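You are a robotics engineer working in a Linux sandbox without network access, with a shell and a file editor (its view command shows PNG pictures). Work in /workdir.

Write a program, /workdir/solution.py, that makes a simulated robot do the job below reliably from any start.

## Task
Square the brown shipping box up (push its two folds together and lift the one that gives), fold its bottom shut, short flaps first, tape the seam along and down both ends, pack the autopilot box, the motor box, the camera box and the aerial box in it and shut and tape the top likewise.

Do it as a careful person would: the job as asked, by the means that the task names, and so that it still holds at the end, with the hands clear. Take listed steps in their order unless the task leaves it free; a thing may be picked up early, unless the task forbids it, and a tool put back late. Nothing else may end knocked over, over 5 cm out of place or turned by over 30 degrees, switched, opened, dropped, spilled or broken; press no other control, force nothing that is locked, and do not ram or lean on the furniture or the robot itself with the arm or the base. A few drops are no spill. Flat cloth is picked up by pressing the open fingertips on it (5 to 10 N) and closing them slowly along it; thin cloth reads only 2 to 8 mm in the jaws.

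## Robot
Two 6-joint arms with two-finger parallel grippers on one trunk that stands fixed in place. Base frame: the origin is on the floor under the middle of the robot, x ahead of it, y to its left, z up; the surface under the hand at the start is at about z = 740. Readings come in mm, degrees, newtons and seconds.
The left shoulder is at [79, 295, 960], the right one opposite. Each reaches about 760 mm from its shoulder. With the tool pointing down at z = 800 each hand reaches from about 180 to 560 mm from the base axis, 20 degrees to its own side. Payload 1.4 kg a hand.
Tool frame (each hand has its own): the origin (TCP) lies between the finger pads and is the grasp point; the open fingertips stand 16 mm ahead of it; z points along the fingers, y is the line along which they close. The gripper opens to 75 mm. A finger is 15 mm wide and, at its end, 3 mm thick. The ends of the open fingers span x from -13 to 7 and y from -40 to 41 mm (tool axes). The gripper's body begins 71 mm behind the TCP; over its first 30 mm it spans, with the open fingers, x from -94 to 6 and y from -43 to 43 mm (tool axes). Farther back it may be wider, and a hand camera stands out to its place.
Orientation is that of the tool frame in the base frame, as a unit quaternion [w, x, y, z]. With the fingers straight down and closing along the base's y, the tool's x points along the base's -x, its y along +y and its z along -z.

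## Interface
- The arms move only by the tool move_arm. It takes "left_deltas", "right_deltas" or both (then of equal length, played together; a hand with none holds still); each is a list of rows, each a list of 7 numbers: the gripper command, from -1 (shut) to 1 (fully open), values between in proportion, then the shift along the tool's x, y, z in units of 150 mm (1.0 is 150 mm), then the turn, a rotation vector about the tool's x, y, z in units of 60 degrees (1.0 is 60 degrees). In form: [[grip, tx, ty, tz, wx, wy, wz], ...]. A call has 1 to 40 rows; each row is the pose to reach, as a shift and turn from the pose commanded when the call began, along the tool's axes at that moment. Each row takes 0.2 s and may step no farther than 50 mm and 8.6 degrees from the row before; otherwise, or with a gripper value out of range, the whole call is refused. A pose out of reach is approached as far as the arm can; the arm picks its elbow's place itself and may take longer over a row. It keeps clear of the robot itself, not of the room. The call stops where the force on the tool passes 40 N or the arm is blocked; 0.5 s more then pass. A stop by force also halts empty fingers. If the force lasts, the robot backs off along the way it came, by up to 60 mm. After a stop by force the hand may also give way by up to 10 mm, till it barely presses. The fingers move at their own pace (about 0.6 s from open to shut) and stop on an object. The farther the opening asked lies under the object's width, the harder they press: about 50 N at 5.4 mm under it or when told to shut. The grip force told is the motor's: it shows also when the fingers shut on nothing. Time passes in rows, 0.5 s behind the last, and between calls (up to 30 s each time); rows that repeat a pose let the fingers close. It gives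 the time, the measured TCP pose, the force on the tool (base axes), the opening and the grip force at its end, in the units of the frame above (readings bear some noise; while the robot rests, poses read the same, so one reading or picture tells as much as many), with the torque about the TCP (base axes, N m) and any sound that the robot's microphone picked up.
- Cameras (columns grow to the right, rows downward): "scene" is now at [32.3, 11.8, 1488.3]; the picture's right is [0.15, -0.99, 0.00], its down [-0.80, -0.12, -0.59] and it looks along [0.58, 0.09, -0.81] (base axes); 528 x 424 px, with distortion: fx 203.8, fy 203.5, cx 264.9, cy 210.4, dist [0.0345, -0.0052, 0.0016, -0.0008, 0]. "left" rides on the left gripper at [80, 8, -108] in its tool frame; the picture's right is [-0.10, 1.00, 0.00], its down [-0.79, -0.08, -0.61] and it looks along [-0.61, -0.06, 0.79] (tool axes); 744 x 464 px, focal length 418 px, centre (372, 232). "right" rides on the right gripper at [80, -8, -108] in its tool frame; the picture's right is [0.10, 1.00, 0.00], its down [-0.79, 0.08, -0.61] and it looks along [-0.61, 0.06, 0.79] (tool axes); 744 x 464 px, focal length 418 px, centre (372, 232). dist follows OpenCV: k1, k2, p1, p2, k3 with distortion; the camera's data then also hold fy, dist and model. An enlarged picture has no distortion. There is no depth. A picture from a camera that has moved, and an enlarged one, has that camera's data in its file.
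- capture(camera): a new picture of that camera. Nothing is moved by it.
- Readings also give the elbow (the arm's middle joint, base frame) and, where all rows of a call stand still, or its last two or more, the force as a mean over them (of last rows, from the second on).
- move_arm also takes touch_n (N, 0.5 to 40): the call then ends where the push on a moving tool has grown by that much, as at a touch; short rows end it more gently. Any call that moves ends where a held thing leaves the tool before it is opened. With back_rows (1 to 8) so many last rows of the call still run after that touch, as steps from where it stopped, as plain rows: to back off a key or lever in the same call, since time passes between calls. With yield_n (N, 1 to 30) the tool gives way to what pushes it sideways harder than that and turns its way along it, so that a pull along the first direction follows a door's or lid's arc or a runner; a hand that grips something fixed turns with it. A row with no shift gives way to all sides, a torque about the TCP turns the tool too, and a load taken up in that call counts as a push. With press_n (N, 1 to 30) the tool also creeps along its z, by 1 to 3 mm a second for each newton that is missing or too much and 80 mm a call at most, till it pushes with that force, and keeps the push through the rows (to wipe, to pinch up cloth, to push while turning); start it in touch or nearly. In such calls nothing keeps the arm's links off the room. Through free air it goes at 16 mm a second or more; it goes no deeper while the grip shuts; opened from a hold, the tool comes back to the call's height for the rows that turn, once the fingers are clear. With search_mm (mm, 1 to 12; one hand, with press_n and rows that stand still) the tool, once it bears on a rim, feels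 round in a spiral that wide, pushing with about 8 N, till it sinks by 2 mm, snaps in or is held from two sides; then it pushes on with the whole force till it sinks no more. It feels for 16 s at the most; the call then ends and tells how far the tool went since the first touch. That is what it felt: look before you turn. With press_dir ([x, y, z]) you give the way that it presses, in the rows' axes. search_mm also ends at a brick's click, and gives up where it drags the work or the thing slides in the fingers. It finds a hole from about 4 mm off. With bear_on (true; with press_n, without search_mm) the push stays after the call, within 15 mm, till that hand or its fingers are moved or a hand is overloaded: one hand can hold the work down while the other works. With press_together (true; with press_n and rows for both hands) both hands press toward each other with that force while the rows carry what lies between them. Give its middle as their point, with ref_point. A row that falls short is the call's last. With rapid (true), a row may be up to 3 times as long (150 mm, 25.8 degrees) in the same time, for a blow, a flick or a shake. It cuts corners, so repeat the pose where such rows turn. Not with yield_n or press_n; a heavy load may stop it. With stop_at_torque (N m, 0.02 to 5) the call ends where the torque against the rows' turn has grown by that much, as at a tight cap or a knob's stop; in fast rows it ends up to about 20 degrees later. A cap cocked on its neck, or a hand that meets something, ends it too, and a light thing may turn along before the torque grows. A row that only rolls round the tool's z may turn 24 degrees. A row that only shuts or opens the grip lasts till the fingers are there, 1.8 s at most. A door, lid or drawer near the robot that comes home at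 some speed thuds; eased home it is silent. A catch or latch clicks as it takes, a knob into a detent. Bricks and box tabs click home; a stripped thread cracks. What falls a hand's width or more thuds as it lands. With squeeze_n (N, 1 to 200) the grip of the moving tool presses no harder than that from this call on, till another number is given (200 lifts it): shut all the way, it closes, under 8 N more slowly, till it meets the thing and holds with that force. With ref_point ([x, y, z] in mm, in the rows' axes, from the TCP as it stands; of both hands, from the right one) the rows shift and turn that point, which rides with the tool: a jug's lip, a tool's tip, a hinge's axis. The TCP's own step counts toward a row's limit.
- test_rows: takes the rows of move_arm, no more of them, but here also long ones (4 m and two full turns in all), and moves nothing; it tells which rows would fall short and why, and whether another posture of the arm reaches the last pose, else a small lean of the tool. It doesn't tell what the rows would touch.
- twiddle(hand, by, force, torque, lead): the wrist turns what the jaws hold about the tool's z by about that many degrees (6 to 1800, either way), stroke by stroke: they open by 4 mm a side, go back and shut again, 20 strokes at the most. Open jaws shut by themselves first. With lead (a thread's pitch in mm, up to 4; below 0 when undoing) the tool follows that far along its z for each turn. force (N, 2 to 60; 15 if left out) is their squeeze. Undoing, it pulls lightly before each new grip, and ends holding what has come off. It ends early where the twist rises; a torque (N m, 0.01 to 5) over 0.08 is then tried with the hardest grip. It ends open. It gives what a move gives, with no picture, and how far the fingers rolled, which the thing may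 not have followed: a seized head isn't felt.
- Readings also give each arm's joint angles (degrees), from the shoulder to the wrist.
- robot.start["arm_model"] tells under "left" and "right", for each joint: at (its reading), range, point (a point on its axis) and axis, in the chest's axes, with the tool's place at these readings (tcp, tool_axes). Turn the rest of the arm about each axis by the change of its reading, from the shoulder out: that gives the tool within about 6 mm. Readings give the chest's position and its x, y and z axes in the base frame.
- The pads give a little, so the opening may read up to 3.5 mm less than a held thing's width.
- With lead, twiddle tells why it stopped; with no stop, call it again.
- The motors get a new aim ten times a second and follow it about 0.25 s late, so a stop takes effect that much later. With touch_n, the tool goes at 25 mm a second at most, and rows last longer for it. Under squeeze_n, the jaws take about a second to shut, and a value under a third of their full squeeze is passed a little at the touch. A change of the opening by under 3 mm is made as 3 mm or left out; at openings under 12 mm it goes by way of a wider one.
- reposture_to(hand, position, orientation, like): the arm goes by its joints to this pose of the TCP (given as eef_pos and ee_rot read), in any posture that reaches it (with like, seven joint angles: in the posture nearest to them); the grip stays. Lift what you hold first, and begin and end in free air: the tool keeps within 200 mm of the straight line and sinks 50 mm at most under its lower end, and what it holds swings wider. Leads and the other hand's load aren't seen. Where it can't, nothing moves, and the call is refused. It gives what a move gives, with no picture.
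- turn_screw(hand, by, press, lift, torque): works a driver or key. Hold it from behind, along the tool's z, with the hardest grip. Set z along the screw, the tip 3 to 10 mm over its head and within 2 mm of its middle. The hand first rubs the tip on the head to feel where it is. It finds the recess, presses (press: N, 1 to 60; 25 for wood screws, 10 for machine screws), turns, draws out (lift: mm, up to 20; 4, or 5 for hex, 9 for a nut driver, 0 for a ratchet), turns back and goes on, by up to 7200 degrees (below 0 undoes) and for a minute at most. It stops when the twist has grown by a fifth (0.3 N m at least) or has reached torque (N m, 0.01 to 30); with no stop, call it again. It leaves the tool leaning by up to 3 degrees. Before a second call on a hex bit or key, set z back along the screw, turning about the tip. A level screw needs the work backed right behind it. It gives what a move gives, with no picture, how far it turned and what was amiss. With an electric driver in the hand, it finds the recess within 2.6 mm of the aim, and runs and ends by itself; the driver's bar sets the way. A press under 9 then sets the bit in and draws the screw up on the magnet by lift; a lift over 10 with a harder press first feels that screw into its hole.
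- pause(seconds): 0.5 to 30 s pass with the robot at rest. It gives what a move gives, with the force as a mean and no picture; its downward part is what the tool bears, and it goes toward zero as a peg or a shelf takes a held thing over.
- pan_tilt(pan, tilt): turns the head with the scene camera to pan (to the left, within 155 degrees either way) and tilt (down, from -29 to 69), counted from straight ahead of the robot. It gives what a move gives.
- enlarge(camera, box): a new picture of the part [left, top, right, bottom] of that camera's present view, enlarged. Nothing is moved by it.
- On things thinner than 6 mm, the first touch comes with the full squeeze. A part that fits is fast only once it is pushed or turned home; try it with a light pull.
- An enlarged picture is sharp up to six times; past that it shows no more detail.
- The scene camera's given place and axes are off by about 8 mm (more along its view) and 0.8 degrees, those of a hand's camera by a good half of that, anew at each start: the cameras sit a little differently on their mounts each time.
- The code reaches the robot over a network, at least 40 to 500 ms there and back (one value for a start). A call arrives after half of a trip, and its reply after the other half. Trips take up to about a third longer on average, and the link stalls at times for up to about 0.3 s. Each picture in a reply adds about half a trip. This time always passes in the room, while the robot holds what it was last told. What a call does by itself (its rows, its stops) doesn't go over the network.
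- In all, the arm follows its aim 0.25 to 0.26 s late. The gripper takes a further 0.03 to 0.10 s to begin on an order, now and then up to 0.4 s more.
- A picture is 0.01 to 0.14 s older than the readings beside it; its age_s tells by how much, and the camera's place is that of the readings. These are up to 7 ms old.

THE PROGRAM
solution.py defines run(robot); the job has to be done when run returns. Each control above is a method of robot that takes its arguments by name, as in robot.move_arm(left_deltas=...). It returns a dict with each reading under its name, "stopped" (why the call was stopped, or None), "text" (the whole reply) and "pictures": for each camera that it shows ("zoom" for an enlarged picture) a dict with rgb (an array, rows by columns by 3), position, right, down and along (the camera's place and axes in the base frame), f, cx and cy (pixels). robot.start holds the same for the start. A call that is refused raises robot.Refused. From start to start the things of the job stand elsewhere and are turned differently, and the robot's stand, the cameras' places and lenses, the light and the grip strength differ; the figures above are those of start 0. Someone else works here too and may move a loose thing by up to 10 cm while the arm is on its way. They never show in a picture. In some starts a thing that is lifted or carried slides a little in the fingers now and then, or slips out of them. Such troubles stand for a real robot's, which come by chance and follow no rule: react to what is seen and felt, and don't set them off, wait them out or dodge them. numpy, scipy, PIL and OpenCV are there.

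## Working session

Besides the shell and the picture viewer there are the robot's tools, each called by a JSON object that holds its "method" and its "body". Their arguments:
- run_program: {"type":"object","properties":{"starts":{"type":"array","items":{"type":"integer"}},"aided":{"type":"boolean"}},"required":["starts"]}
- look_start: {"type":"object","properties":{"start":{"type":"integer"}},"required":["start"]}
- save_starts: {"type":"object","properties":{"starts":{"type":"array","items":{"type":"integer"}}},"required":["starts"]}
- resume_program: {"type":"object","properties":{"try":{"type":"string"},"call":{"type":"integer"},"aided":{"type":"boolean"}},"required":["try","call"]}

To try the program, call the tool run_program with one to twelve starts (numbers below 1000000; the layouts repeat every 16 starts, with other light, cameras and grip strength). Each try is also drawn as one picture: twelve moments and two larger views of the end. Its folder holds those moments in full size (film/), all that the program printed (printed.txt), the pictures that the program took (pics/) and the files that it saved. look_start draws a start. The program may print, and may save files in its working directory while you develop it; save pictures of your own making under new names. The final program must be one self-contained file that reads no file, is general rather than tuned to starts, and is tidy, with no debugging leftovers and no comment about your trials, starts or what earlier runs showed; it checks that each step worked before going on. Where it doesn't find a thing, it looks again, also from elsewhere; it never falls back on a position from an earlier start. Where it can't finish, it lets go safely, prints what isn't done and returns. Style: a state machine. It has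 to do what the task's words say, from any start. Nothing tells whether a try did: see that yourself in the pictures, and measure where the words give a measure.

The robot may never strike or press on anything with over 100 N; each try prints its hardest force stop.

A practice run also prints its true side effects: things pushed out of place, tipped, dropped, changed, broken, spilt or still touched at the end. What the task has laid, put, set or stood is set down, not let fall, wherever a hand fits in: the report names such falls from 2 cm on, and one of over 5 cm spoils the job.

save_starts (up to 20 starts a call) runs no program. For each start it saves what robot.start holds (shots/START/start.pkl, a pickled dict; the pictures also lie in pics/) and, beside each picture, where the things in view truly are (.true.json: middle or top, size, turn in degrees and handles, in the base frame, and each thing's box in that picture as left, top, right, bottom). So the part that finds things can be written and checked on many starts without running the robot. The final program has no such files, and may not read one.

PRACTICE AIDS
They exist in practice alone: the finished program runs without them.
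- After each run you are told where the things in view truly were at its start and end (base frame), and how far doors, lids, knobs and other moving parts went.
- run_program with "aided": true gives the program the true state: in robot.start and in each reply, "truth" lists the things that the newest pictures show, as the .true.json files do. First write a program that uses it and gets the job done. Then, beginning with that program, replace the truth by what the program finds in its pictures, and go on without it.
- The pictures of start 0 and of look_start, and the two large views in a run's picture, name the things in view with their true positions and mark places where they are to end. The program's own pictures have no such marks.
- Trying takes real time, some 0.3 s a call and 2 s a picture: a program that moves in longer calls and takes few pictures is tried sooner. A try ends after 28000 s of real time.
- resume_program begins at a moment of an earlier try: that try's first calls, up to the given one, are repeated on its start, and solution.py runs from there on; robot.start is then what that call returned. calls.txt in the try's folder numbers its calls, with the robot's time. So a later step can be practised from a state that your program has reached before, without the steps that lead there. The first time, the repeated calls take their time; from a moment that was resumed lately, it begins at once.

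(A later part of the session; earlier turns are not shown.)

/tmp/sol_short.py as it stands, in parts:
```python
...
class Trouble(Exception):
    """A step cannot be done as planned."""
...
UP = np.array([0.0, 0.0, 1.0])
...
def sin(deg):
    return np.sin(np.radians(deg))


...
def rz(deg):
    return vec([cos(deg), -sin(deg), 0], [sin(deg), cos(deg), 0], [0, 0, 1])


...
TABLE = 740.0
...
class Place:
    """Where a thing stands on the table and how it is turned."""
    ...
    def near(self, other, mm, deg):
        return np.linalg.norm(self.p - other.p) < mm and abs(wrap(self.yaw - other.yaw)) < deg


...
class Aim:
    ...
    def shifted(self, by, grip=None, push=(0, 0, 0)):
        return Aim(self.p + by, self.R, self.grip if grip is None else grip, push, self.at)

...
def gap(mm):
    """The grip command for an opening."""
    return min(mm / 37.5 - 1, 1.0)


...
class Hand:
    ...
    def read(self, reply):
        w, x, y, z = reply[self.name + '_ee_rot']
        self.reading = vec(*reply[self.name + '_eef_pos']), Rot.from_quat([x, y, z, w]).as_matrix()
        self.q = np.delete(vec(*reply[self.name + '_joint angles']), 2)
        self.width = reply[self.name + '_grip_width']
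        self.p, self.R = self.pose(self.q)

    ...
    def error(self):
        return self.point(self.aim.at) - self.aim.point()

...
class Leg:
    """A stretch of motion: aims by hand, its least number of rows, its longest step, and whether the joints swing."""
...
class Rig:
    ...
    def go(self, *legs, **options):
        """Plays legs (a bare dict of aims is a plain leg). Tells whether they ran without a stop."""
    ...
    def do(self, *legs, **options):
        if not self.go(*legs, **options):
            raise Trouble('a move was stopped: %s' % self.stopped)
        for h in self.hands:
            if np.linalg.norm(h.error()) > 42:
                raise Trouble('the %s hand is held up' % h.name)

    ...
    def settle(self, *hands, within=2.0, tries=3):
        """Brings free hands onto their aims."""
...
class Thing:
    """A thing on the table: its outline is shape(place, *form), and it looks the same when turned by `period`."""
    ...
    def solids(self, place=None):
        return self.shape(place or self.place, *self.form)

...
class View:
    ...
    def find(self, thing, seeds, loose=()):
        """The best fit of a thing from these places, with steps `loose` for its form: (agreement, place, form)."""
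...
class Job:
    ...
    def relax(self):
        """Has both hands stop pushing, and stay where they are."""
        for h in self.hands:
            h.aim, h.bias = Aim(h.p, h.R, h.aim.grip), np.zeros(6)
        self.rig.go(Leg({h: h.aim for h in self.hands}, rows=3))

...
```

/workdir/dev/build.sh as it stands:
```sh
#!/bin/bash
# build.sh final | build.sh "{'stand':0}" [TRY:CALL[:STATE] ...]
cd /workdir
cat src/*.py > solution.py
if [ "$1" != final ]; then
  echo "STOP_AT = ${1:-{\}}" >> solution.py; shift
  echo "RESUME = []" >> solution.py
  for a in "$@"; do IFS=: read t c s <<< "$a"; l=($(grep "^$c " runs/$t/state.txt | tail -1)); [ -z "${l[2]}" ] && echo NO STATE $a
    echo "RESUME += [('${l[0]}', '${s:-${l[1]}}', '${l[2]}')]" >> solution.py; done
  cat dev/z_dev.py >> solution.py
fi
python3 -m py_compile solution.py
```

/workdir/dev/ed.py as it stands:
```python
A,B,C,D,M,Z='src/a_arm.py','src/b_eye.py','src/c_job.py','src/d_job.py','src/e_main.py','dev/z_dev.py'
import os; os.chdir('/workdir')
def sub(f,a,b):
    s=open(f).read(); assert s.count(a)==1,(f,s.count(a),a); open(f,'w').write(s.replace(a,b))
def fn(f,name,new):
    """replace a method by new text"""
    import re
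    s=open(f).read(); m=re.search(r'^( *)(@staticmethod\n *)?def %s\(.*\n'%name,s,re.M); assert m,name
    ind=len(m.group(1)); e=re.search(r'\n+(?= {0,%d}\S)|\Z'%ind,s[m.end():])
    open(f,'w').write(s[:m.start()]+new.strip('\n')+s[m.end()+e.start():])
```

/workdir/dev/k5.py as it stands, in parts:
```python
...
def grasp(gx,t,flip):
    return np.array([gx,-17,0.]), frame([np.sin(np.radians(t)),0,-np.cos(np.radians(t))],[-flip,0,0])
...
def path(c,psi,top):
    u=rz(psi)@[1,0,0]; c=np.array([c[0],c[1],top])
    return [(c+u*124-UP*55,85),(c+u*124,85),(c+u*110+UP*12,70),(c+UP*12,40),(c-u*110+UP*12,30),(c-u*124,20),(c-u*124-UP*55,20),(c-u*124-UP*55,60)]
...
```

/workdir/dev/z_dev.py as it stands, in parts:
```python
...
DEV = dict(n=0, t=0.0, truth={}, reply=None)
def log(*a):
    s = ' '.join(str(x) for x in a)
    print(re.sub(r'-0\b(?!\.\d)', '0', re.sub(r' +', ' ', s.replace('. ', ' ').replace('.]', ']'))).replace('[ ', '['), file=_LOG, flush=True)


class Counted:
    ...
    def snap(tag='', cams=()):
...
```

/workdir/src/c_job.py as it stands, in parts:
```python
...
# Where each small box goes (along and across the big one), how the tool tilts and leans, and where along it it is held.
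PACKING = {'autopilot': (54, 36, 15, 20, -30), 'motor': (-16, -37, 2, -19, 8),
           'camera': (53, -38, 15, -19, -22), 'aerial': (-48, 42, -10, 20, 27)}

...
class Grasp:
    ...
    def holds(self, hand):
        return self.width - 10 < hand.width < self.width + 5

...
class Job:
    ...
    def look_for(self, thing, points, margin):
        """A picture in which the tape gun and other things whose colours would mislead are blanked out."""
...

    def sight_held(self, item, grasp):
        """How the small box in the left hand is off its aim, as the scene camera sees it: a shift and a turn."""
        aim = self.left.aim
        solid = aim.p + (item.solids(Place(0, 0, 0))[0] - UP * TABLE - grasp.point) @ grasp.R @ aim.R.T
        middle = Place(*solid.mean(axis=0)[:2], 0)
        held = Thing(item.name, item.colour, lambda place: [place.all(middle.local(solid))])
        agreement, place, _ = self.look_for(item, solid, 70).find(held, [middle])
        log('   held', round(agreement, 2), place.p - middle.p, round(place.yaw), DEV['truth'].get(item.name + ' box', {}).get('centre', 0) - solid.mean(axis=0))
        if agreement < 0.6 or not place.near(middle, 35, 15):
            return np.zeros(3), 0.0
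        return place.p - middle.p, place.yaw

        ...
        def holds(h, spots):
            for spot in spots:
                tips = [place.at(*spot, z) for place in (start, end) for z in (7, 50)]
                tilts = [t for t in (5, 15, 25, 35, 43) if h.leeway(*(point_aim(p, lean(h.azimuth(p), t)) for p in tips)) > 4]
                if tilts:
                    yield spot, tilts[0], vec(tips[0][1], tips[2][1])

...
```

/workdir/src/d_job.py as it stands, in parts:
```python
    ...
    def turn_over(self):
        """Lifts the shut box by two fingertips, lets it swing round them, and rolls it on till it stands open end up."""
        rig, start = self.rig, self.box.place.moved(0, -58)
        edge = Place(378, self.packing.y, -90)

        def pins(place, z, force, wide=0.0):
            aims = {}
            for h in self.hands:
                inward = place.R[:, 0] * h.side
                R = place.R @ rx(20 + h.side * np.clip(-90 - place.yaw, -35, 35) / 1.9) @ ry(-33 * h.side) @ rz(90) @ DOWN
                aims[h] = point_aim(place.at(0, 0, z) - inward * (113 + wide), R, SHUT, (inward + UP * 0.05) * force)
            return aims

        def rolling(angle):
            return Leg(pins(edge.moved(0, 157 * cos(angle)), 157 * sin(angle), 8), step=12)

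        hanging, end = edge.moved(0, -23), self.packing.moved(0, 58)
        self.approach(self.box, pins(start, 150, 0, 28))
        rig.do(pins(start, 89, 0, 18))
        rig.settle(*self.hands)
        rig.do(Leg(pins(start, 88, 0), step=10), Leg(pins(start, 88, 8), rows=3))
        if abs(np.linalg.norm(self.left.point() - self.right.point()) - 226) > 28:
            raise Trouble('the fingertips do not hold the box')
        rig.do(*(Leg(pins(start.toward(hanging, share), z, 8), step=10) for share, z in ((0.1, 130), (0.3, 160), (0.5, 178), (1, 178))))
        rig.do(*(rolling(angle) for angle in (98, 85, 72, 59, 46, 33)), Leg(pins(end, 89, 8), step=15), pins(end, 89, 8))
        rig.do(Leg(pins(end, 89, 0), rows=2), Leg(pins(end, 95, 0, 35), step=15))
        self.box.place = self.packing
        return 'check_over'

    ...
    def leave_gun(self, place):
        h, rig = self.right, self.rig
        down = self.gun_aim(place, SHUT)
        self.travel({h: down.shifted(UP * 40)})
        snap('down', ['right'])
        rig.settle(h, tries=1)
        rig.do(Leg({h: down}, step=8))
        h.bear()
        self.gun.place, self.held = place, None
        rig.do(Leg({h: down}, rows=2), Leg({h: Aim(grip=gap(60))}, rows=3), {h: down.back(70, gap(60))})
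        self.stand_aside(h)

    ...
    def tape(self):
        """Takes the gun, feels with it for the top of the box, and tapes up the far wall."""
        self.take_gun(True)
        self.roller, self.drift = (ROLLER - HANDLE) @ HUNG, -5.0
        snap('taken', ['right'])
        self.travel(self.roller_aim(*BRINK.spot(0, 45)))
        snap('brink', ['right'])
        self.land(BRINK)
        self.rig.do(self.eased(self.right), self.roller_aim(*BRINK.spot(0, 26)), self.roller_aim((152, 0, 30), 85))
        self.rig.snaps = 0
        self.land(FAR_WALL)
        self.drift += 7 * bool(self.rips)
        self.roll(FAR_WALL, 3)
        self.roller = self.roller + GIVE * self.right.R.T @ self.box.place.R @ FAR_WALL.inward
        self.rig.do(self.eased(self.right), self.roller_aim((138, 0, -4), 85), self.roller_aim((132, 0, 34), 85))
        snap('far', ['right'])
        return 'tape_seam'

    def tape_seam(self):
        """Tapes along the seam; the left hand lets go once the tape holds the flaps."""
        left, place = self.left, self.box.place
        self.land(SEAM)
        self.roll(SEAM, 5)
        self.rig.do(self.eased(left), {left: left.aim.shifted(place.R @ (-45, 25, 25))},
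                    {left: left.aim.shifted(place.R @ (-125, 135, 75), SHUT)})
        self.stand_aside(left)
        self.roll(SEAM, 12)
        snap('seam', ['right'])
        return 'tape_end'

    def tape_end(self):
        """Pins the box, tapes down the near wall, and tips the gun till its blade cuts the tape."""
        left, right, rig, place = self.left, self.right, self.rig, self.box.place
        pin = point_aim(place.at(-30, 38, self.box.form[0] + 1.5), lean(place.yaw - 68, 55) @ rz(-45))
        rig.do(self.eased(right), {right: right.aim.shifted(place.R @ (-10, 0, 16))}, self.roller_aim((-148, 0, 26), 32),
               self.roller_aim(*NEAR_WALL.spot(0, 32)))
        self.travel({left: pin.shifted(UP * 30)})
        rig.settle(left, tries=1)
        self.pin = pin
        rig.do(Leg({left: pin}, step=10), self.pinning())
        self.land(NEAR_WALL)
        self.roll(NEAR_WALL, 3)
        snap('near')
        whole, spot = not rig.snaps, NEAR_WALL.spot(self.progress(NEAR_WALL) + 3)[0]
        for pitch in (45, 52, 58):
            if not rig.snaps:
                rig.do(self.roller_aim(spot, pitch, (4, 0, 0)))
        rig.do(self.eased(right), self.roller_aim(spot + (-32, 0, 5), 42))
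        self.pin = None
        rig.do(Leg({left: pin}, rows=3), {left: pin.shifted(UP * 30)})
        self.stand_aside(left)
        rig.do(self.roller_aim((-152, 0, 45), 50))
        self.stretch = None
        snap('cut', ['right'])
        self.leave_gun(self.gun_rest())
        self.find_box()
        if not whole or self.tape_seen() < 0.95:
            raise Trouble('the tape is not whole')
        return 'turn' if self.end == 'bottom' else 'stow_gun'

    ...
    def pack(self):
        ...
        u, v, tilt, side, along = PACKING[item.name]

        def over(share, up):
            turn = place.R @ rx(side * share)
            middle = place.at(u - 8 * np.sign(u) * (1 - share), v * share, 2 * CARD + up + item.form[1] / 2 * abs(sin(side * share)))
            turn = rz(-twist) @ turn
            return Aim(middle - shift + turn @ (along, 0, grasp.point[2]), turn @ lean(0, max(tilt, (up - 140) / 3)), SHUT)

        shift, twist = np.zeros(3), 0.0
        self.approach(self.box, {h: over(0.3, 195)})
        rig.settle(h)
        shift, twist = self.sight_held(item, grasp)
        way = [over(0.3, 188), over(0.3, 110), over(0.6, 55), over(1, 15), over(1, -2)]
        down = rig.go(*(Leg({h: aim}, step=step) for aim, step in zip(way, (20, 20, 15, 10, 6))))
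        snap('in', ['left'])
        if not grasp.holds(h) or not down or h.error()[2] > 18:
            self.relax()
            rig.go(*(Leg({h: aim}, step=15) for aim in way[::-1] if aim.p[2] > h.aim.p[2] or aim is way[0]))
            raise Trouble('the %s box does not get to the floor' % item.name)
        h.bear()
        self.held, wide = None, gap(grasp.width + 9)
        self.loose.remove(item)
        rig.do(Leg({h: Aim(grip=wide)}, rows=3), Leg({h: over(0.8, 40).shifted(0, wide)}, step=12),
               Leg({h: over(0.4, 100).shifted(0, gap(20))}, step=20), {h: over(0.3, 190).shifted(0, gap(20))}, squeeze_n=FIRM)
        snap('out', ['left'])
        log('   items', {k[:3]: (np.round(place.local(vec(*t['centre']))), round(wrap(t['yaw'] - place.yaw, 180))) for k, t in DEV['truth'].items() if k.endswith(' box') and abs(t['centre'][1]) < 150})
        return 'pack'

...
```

View /workdir/mont.png

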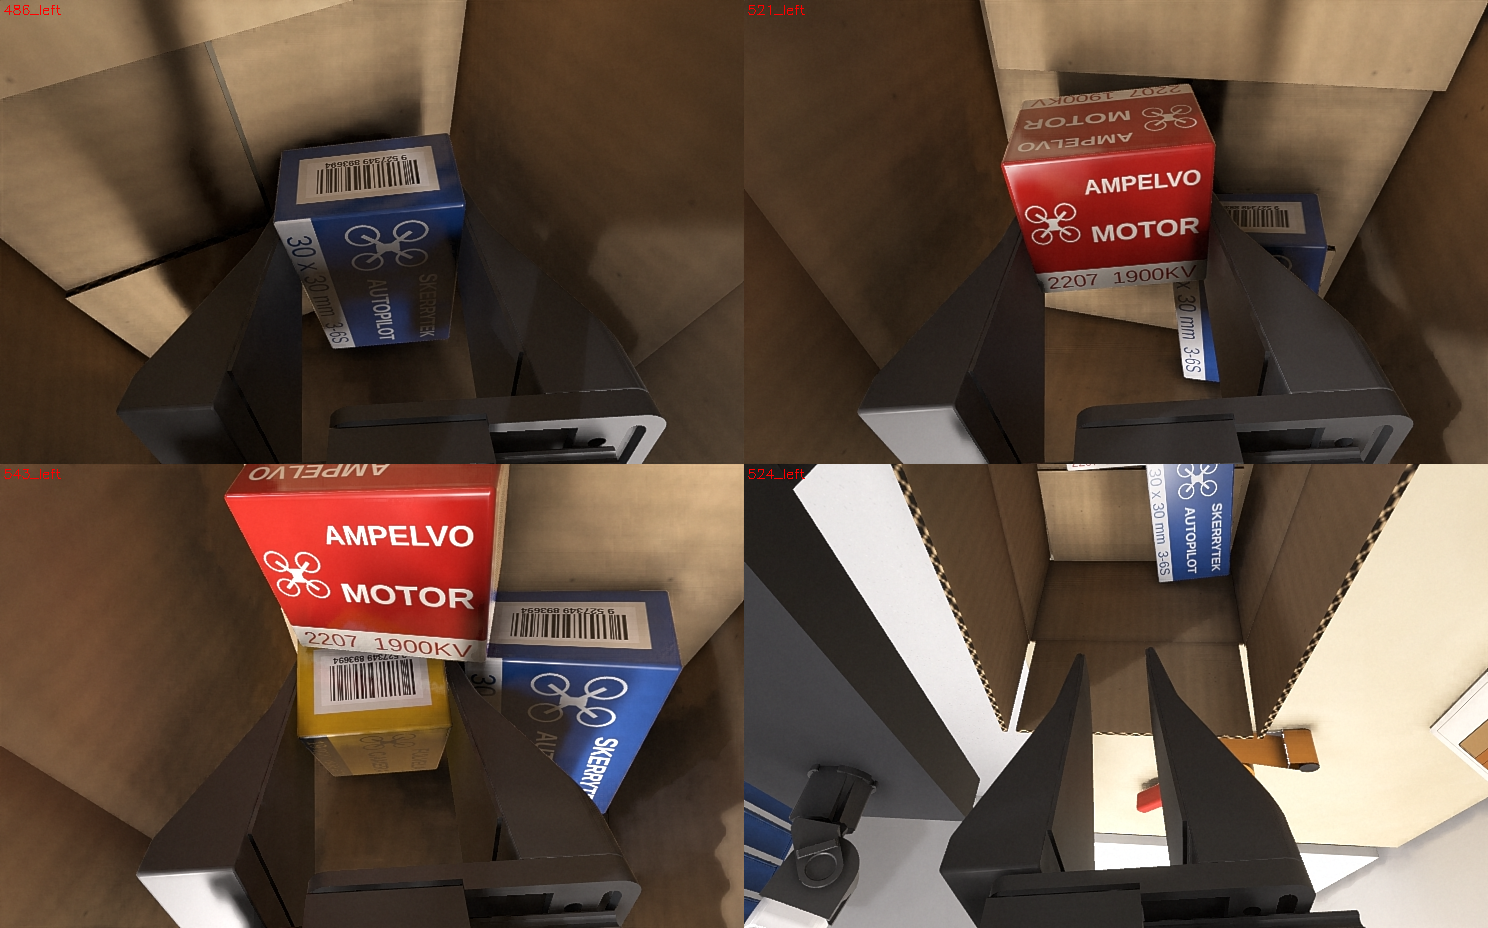

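```bash
cd /workdir; python3 - <<'E'
import glob,os,collections,time
R=collections.defaultdict(list)
for d in sorted(glob.glob('runs/0[67]*')):
    try:
        l=open(d+'/calls.txt').read().split('\n')[-2].split()
        R[d[5:8]].append((int(l[0]),float(l[1]),min(os.path.getmtime(f) for f in glob.glob(d+'/*')),os.path.getmtime(d+'/film.png'),len(glob.glob(d+'/pics/*.png'))))
    except Exception as e: pass
for k,v in R.items():
    print(k,len(v),'calls',sum(x[0] for x in v),'robot',round(sum(x[1] for x in v)),'max',max(x[1] for x in v),'pics',sum(x[4] for x in v),time.strftime('%H:%M',time.gmtime(min(x[2] for x in v))),[time.strftime('%H:%M',time.gmtime(x[3])) for x in v])
E
```

```text
060 1 calls 235 robot 430 max 429.8 pics 9 00:00 ['00:00']
061 1 calls 326 robot 556 max 555.9 pics 4 00:00 ['00:00']
062 1 calls 267 robot 472 max 471.5 pics 3 00:00 ['00:00']
063 1 calls 281 robot 488 max 488.4 pics 3 00:00 ['00:00']
064 1 calls 313 robot 548 max 547.5 pics 3 00:00 ['00:00']
065 1 calls 333 robot 582 max 582.0 pics 15 00:00 ['00:00']
066 4 calls 582 robot 922 max 461.0 pics 219 00:00 ['00:00', '00:00', '00:00', '00:00']
067 12 calls 2390 robot 3787 max 629.1 pics 858 00:00 ['00:00', '00:00', '00:00', '00:00', '00:00', '00:00', '00:00', '00:00', '00:00', '00:00', '00:00', '00:00']
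068 3 calls 500 robot 1048 max 416.3 pics 228 00:00 ['00:00', '00:00', '00:00']
069 5 calls 123 robot 118 max 27.5 pics 90 00:00 ['00:00', '00:00', '00:00', '00:00', '00:00']
070 5 calls 464 robot 500 max 118.6 pics 145 00:00 ['00:00', '00:00', '00:00', '00:00', '00:00']
071 6 calls 3297 robot 5007 max 1499.5 pics 538 00:00 ['00:00', '00:00', '00:00', '00:00', '00:00', '00:00']
073 1 calls 183 robot 299 max 299.3 pics 14 00:00 ['00:00']
074 1 calls 170 robot 291 max 291.2 pics 7 00:00 ['00:00']
075 1 calls 330 robot 541 max 540.6 pics 7 00:00 ['00:00']
076 1 calls 355 robot 582 max 582.2 pics 8 00:00 ['00:00']
077 1 calls 539 robot 905 max 904.7 pics 77 00:00 ['00:00']
```

```bash
cd /workdir; python3 - <<'E'
exec(open('/workdir/dev/ed.py').read())
sub(C,"""PACKING = {'autopilot': (54, 36, 15, 20, -30), 'motor': (-16, -37, 2, -19, 8),
           'camera': (53, -38, 15, -19, -22), 'aerial': (-48, 42, -10, 20, 27)}""",
"""PACKING = {'autopilot': (54, 39, 15, 15, -30), 'motor': (-17, -38, -2, -15, 6),
           'camera': (56, -41, 17, -15, -22), 'aerial': (-48, 45, -10, 15, 27)}""")
fn(C,'sight_held','''
    def sight_held(self, item, grasp):
        """How far the small box in the left hand is off its aim, as the scene camera sees it."""
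        aim = self.left.aim
        solid = aim.p + (item.solids(Place(0, 0, 0))[0] - UP * TABLE - grasp.point) @ grasp.R @ aim.R.T
        middle = Place(*solid.mean(axis=0)[:2], 0)
        held = Thing(item.name, item.colour, lambda place: [solid + place.p - middle.p])
        agreement, place, _ = self.look_for(item, solid, 70).find(held, [middle])
        log('   held', round(agreement, 2), place.p - middle.p, DEV['truth'].get(item.name + ' box', {}).get('centre', 0) - solid.mean(axis=0))
        return (place.p - middle.p) * (agreement > 0.6 and place.near(middle, 35, 360))
''')
sub(D,"            turn = rz(-twist) @ turn\n","")
sub(D,"        shift, twist = np.zeros(3), 0.0\n","        shift = np.zeros(3)\n")
sub(D,"""        shift, twist = self.sight_held(item, grasp)
        way = [over(0.3, 188), over(0.3, 110), over(0.6, 55), over(1, 15), over(1, -2)]
        down = rig.go(*(Leg({h: aim}, step=step) for aim, step in zip(way, (20, 20, 15, 10, 6))))
        snap('in', ['left'])
        if not grasp.holds(h) or not down or h.error()[2] > 18:
            self.relax()
            rig.go(*(Leg({h: aim}, step=15) for aim in way[::-1] if aim.p[2] > h.aim.p[2] or aim is way[0]))
            raise Trouble('the %s box does not get to the floor' % item.name)
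""","""        shift = self.sight_held(item, grasp)
        way = [over(0.3, 188), over(0.45, 125), over(1, 58)]
        try:
            rig.do(*(Leg({h: aim}, step=18) for aim in way))
            rig.settle(h, tries=1)
            rig.do(Leg({h: over(1, 14)}, step=12), Leg({h: over(1, -3)}, step=6))
            snap('in', ['left'])
            if not grasp.holds(h) or h.error()[2] > 18:
                raise Trouble('the %s box does not get to the floor' % item.name)
        except Trouble:
            self.relax()
            rig.go(*(Leg({h: aim}, step=15) for aim in way[::-1] if aim.p[2] > h.aim.p[2] or aim is way[0]))
            raise
""")
sub(D,"""Leg({h: over(0.8, 40).shifted(0, wide)}, step=12),
               Leg({h: over(0.4, 100).shifted(0, gap(20))}, step=20)""","""Leg({h: over(1, 42).shifted(0, wide)}, step=12),
               Leg({h: over(0.4, 110).shifted(0, gap(20))}, step=20)""")
sub(D,"""        def pins(place, z, force, wide=0.0):""","""        def pins(place, z, force, wide=0.0, down=0.0):""")
sub(D,"(inward + UP * 0.05) * force)","(inward + UP * 0.05) * force - UP * down)")
sub(D,"157 * sin(angle), 8), step=12)","157 * sin(angle), 8, down=1.6 * (angle > 50)), step=12)")
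sub(D,"        rig.do(*(rolling(angle) for angle in (98, 85, 72, 59, 46, 33)), Leg(","        snap('hang')\n        rig.do(*(rolling(angle) for angle in (98, 85)))\n        snap('roll')\n        rig.do(*(rolling(angle) for angle in (72, 59, 46, 33)), Leg(")
for t in ("        snap('taken', ['right'])\n","        snap('brink', ['right'])\n","        snap('far', ['right'])\n","        snap('seam', ['right'])\n","        snap('cut', ['right'])\n","        snap('down', ['right'])\n"): sub(D,t,'')
E
dev/build.sh "{}"; cat dev/dryall.sh; Z=1 dev/dryall.sh 2>&1 | cut -c1-200
```

```text
#!/bin/bash
cd /workdir; (for n in 0 1 2 3 4 5 6 7; do python3 dev/dry.py $n 2>&1 | tail -1; done > /tmp/a.txt &  for n in 8 9 10 11 12 13 14 15; do python3 dev/dry.py $n 2>&1 | tail -1; done > /tmp/b.txt; wait); cat /tmp/a.txt /tmp/b.txt | cut -c1-200
ValueError: setting an array element with a sequence. The requested array has an inhomogeneous shape after 1 dimensions. The detected shape was (2,) + inhomogeneous part.
ValueError: setting an array element with a sequence. The requested array has an inhomogeneous shape after 1 dimensions. The detected shape was (2,) + inhomogeneous part.
ValueError: setting an array element with a sequence. The requested array has an inhomogeneous shape after 1 dimensions. The detected shape was (2,) + inhomogeneous part.
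ValueError: setting an array element with a sequence. The requested array has an inhomogeneous shape after 1 dimensions. The detected shape was (2,) + inhomogeneous part.
ValueError: setting an array element with a sequence. The requested array has an inhomogeneous shape after 1 dimensions. The detected shape was (2,) + inhomogeneous part.
ValueError: setting an array element with a sequence. The requested array has an inhomogeneous shape after 1 dimensions. The detected shape was (2,) + inhomogeneous part.
ValueError: setting an array element with a sequence. The requested array has an inhomogeneous shape after 1 dimensions. The detected shape was (2,) + inhomogeneous part.
ValueError: setting an array element with a sequence. The requested array has an inhomogeneous shape after 1 dimensions. The detected shape was (2,) + inhomogeneous part.
ValueError: setting an array element with a sequence. The requested array has an inhomogeneous shape after 1 dimensions. The detected shape was (2,) + inhomogeneous part.
ValueError: setting an array element with a sequence. The requested array has an inhomogeneous shape after 1 dimensions. The detected shape was (2,) + inhomogeneous part.
ValueError: setting an array element with a sequence. The requested array has an inhomogeneous shape after 1 dimensions. The detected shape was (2,) + inhomogeneous part.
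ValueError: setting an array element with a sequence. The requested array has an inhomogeneous shape after 1 dimensions. The detected shape was (2,) + inhomogeneous part.
ValueError: setting an array element with a sequence. The requested array has an inhomogeneous shape after 1 dimensions. The detected shape was (2,) + inhomogeneous part.
ValueError: setting an array element with a sequence. The requested array has an inhomogeneous shape after 1 dimensions. The detected shape was (2,) + inhomogeneous part.
ValueError: setting an array element with a sequence. The requested array has an inhomogeneous shape after 1 dimensions. The detected shape was (2,) + inhomogeneous part.
ValueError: setting an array element with a sequence. The requested array has an inhomogeneous shape after 1 dimensions. The detected shape was (2,) + inhomogeneous part.
```

```bash
cd /workdir; cat dev/dry.py
```

```text
"""dry run of solution.py (dev build) with stub perception: dry.py LAYOUT [STATE]"""
import sys, pickle, os, json, glob, time, numpy as np
sys.path.insert(0,'/workdir'); n=int(sys.argv[1]); os.makedirs(f'/tmp/dry{n}',exist_ok=True); os.chdir(f'/tmp/dry{n}')
import solution as S
from scipy.spatial.transform import Rotation as Rot
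EDGE=[(315,525),(215,325),(185,340),(250,485),(235,485),(220,490),(175,350),(325,490),(265,525),(265,325),(225,485),(250,390),(175,525),(310,485),(280,380),(300,485)][n]
T={}
for f in glob.glob(f'/workdir/shots/{n}/pics/*.true.json'): T.update({t['name']:t for t in json.load(open(f))['things']})
if os.path.exists('/workdir/dev/extra.json'): X=json.load(open('/workdir/dev/extra.json')).get(str(n),{})
else: X={}
class Fake:
    class Refused(Exception): pass
    def __init__(s):
        s.start=pickle.load(open(f'/workdir/shots/{n}/start.pkl','rb')); s.r=dict(s.start); s.r.update(stopped=None,text='',clock=0); s.r.pop('truth',0); s.cmd={h:(np.array(s.r[h+'_eef_pos']),Rot.from_quat(np.roll(s.r[h+'_ee_rot'],-1)).as_matrix()) for h in ('left','right')}
    def move_arm(s,**k):
        for h in job.hands:
            if h.name+'_deltas' in k:
                rows=k[h.name+'_deltas']; assert len(rows)<=40
                q=h.joints(h.aim.p,h.aim.R); p,R=S.forward(h.side,q)[:2]
                s.r[h.name+'_eef_pos']=list(p); s.r[h.name+'_ee_rot']=list(np.roll(Rot.from_matrix(R).as_quat(),1)); s.r[h.name+'_joint angles']=list(np.insert(q,2,0))
                s.r[h.name+'_grip_width']=max(37.5*(1+rows[-1][0]),s.thick())
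        s.r['clock']+=.2*len(rows)+.7; s.r['text']='heard: rip' if HEAR[0] else ''
        return dict(s.r)
    def thick(s):
        f=sys._getframe()
        while f:
            if f.f_code.co_name in ('pick',) : return f.f_locals['grasp'].width
            if f.f_code.co_name in ('take_gun',) : return 22
            if f.f_code.co_name in ('stand','slide','long_flaps') : return 2.5
            f=f.f_back
        return job.held.form[1] if job.held and job.held.form else 22 if job.held else 0
    def pause(s,seconds): s.r['clock']+=seconds; return dict(s.r)
    def __getattr__(s,n): return lambda **k: dict(s.r)
HEAR=[True]
job=S.Job(S.Counted(Fake()))
def true(th):
    k={'shipping box':'brown shipping box','tape gun':'red tape gun'}.get(th.name,th.name+' box')
    if k in X: return S.Place(*X[k])
    if k in T: return S.Place(*T[k]['centre'][:2],T[k]['yaw'])
    return S.Place(*{'brown shipping box':(420,-313 if n==1 else -130,0),'red tape gun':(500,-600 if n in (2,11,14) else -470,0)}[k])
class V:
    light=np.zeros((5,5))
    def sample(s,im,grid): return (grid[...,0]>EDGE[0])&(grid[...,1]<EDGE[1])&(grid[...,1]>EDGE[1]-1200)&~((grid[...,0]>(565 if n==6 else 700))&(grid[...,1]<-20))
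    def any(s,*a): return np.zeros((5,5),bool)
    def hide(s,*a): pass
    def patches(s,*a): return []
    hidden=np.zeros((5,5),bool)
    def blobs(s,*a): return []
    def find(s,th,*a):
        if th.shape is S.carton: th.place=S.Place(455,-25,-90)
        return (th.shape is S.carton,)
    def cover(s,*a): return np.zeros((5,5),np.uint8)
    def fingertip(s,h): return np.zeros(2)
def glance(th,loose=(),lead=0):
    th.place=th.place or true(th)
    return True
job.sight=lambda th: (S.DEV.update(fit=(1,th.place,(0,0,0,0))), th.place)[1]; job.sight_held=lambda *a: (np.zeros(3),0.)
def recognise(*o):
    job.stand_aside(); st=sys._getframe(1).f_code.co_name
    if st=='check_square': return
    pl=job.box.place; job.box=S.Thing('shipping box','brown',*o[0]); job.box.place=S.Place(455,-25,-90) if st=='check_stand' else pl
job.recognise=recognise
job.glance=glance; job.search=lambda th,*a: glance(th); job.tell_ends=lambda: None
job.eye.look=lambda *a: V(); job.eye.turn=lambda *a: None
S.instrument(job); S.snap=lambda *a: None
rng=np.random.default_rng(int(os.environ.get('SEED',0))*100+n)
def cal(s):
    for h in job.hands:
        z=rng.normal(size=6)*(.6,.6,.6,3,2.3,1.8)*float(os.environ.get('Z',0)); a=S.vec(400,300*h.side,800)
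        h.adjust(z,a-S.forward(h.side,S.inverse(h.side,a,S.DOWN)[0]+z)[0])
job.eye.calibrate=cal
job.tape_seen=lambda: 0. if sys._getframe(1).f_code.co_name=='check_over' else 1.
DEF={}
_cmd=S.Hand.command
NM=['J%d-'%i for i in range(1,7)]+['J%d+'%i for i in range(1,7)]+['stretch','plate']
def cmd2(h,q,w):
    out=_cmd(h,q,w); f=sys._getframe(); names=[]
    while f.f_code.co_name not in S.STATES+['give_up']: names.append(f.f_code.co_name); f=f.f_back
    m=[*q-S.LIMITS[:,0],*S.LIMITS[:,1]-q,S.inverse(h.side,*S.forward(h.side,q)[:2])[1]/5,S.plate_room(h.side,q)]
    if 'withdraw' not in names and 'pick' not in names and 'put' not in names:
        k=(f.f_code.co_name,job.end[0],h.name[0],NM[int(np.argmin(m))]); DEF[k]=min(DEF.get(k,(99,)),(round(min(m)),f.f_lineno))
    return out
S.Hand.command=cmd2
import io,contextlib
t=time.time()
with contextlib.redirect_stdout(io.StringIO()): job.run()
if len(sys.argv)>2: print(*[' '.join(k)+' %d:%d'%v for k,v in DEF.items() if v[0]<9],sep='\n')
L=open('log.txt').read().splitlines()
st=[l.split()[1] for l in L if l.startswith('==')]; tr=[l for l in L if l.startswith('!!')]
print(n,'cpu%.0f t%.0f'%(time.time()-t,S.DEV['t']),'c%d d%d p%d'%tuple(st.count(k) for k in ('clear','drag','pack')),st[-1],len(tr) or '',*[l[11:150] for l in tr[:1]])
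```

```bash
cd /workdir; sed -i 's/lambda \*a: (np.zeros(3),0.)/lambda *a: np.zeros(3)/' dev/dry.py; Z=1 dev/dryall.sh 2>&1 | cut -c1-160; python3 dev/dry.py 3 x | grep pack
```

```text
0 cpu9 t797 c4 d2 p6 finish 
1 cpu10 t827 c5 d3 p5 finish 
2 cpu9 t809 c5 d2 p5 finish 
3 cpu9 t807 c4 d2 p6 finish 
4 cpu8 t763 c3 d2 p5 finish 
5 cpu9 t783 c3 d2 p6 finish 
6 cpu9 t813 c5 d2 p5 finish 
7 cpu8 t784 c4 d2 p5 finish 
8 cpu9 t781 c2 d2 p7 finish 
9 cpu9 t811 c5 d2 p5 finish 
10 cpu9 t790 c4 d3 p5 finish 
11 cpu9 t811 c5 d2 p5 finish 
12 cpu8 t734 c2 d2 p5 finish 
13 cpu10 t796 c4 d2 p6 finish 
14 cpu9 t825 c4 d3 p6 finish 
15 cpu10 t799 c4 d2 p6 finish 
pack t l J6- 6:1774
pack t l stretch 5:1774
pack t l J4+ 2:1779
```

```bash
cd /workdir; dev/build.sh "{'!':2}" 071_start19:224
```

```text
(no output)
```

{"method": "resume_program", "body": {"try": "071_start19", "call": 224, "aided": true}}

```text
start 19: the program ran to its end; ended at 1043 s after 386 calls; force stops 0; side effects: none; picture: runs/078_start19/film.png
truly, at the start (base frame, mm): brown shipping box middle [433.0, -65.0, 742.0], turned -90.0 degrees; autopilot box middle [334.0, 151.0, 755.0], turned 113.0 degrees; brown shipping box inside top [389.0, -65.0, 818.0], turned -90.0 degrees; motor box middle [576.0, 229.0, 760.0], turned 79.0 degrees; camera box middle [478.0, 144.0, 757.0], turned 5.0 degrees; aerial box middle [615.0, 132.0, 755.0], turned -86.0 degrees; brown shipping box left bottom flap middle [348.0, -29.0, 748.0], turned to 0.0 degrees (shut 90.0, open 0.0); brown shipping box front bottom flap middle [344.0, -65.0, 742.0], turned to 0.0 degrees (shut 90.0, open 0.0); brown shipping box left wall middle [433.0, -29.0, 748.0], turned to 2.0 degrees (shut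 90.0, open 0.0); brown shipping box back bottom flap middle [344.0, -215.0, 751.0], turned to 0.0 degrees (shut 90.0, open 0.0); brown shipping box left top flap middle [518.0, -29.0, 748.0], turned to 0.0 degrees (shut 90.0, open 0.0); brown shipping box back wall middle [433.0, -214.0, 751.0], turned to 178.0 degrees (shut 90.0, open 0.0); brown shipping box front top flap middle [522.0, -65.0, 742.0], turned to 0.0 degrees (shut 90.0, open 0.0); brown shipping box back top flap middle [522.0, -214.0, 751.0], turned to 0.0 degrees (shut 90.0, open 0.0)
truly, at the end (base frame, mm): brown shipping box middle [522.0, -66.0, 792.0], turned -35.0 degrees; autopilot box middle [548.0, -124.0, 762.0], turned -34.0 degrees; brown shipping box inside top [478.0, -129.0, 748.0], turned -35.0 degrees; motor box middle [448.0, -152.0, 764.0], turned 56.0 degrees; camera box middle [501.0, -190.0, 765.0], turned -32.0 degrees; brown shipping box left top flap middle [417.0, -86.0, 841.0], turned to 86.7 degrees (shut 90.0, open 0.0); brown shipping box left wall middle [386.0, -64.0, 792.0], turned to 90.4 degrees (shut 90.0, open 0.0); brown shipping box front top flap middle [510.0, -83.0, 875.0], turned to 32.9 degrees (shut 90.0, open 0.0); brown shipping box back top flap middle [447.0, -170.0, 871.0], turned to 42.9 degrees (shut 90.0, open 0.0); brown shipping box front bottom flap middle [500.0, -97.0, 742.0], turned to 89.9 degrees (shut 90.0, open 0.0); brown shipping box right top flap middle [538.0, -171.0, 842.0], turned to 85.8 degrees (shut 90.0, open 0.0); brown shipping box back wall middle [432.0, -191.0, 793.0], turned to 89.6 degrees (shut 90.0, open 0.0); brown shipping box back bottom flap middle [454.0, -160.0, 742.0], turned to 89.9 degrees (shut 90.0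, open 0.0); brown shipping box right bottom flap middle [537.0, -171.0, 746.0], turned to 89.7 degrees (shut 90.0, open 0.0); brown shipping box right wall middle [568.0, -194.0, 792.0], turned to 90.4 degrees (shut 90.0, open 0.0); red tape gun middle [480.0, -429.0, 769.0], turned 52.0 degrees
truly, parts that move: brown shipping box left bottom flap turns from 90 (shut) to 0 (open) degrees: 0 at the start, 0 to 96 on the way, 89.7 at the end; brown shipping box front bottom flap turns from 90 (shut) to 0 (open) degrees: 0 at the start, 0 to 90.5 on the way, 89.9 at the end; brown shipping box left wall turns from 90 (shut) to 0 (open) degrees: 2 at the start, 2 to 90.4 on the way, 90.4 at the end; brown shipping box back bottom flap turns from 90 (shut) to 0 (open) degrees: 0 at the start, 0 to 90.4 on the way, 89.9 at the end; brown shipping box left top flap turns from 90 (shut) to 0 (open) degrees: 0 at the start, -1.6 to 143.6 on the way, 86.7 at the end; brown shipping box back wall turns from 90 (shut) to 0 (open) degrees: 178 at the start, 89.6 to 178 on the way, 89.6 at the end; brown shipping box front top flap turns from 90 (shut) to 0 (open) degrees: 0 at the start, 0 to 67 on the way, 32.9 at the end; brown shipping box back top flap turns from 90 (shut) to 0 (open) degrees: 0 at the start, -1.4 to 74.4 on the way, 42.9 at the end
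long_flaps: a move was stopped: it would meet the robot
long_flaps: a long flap was missed
```

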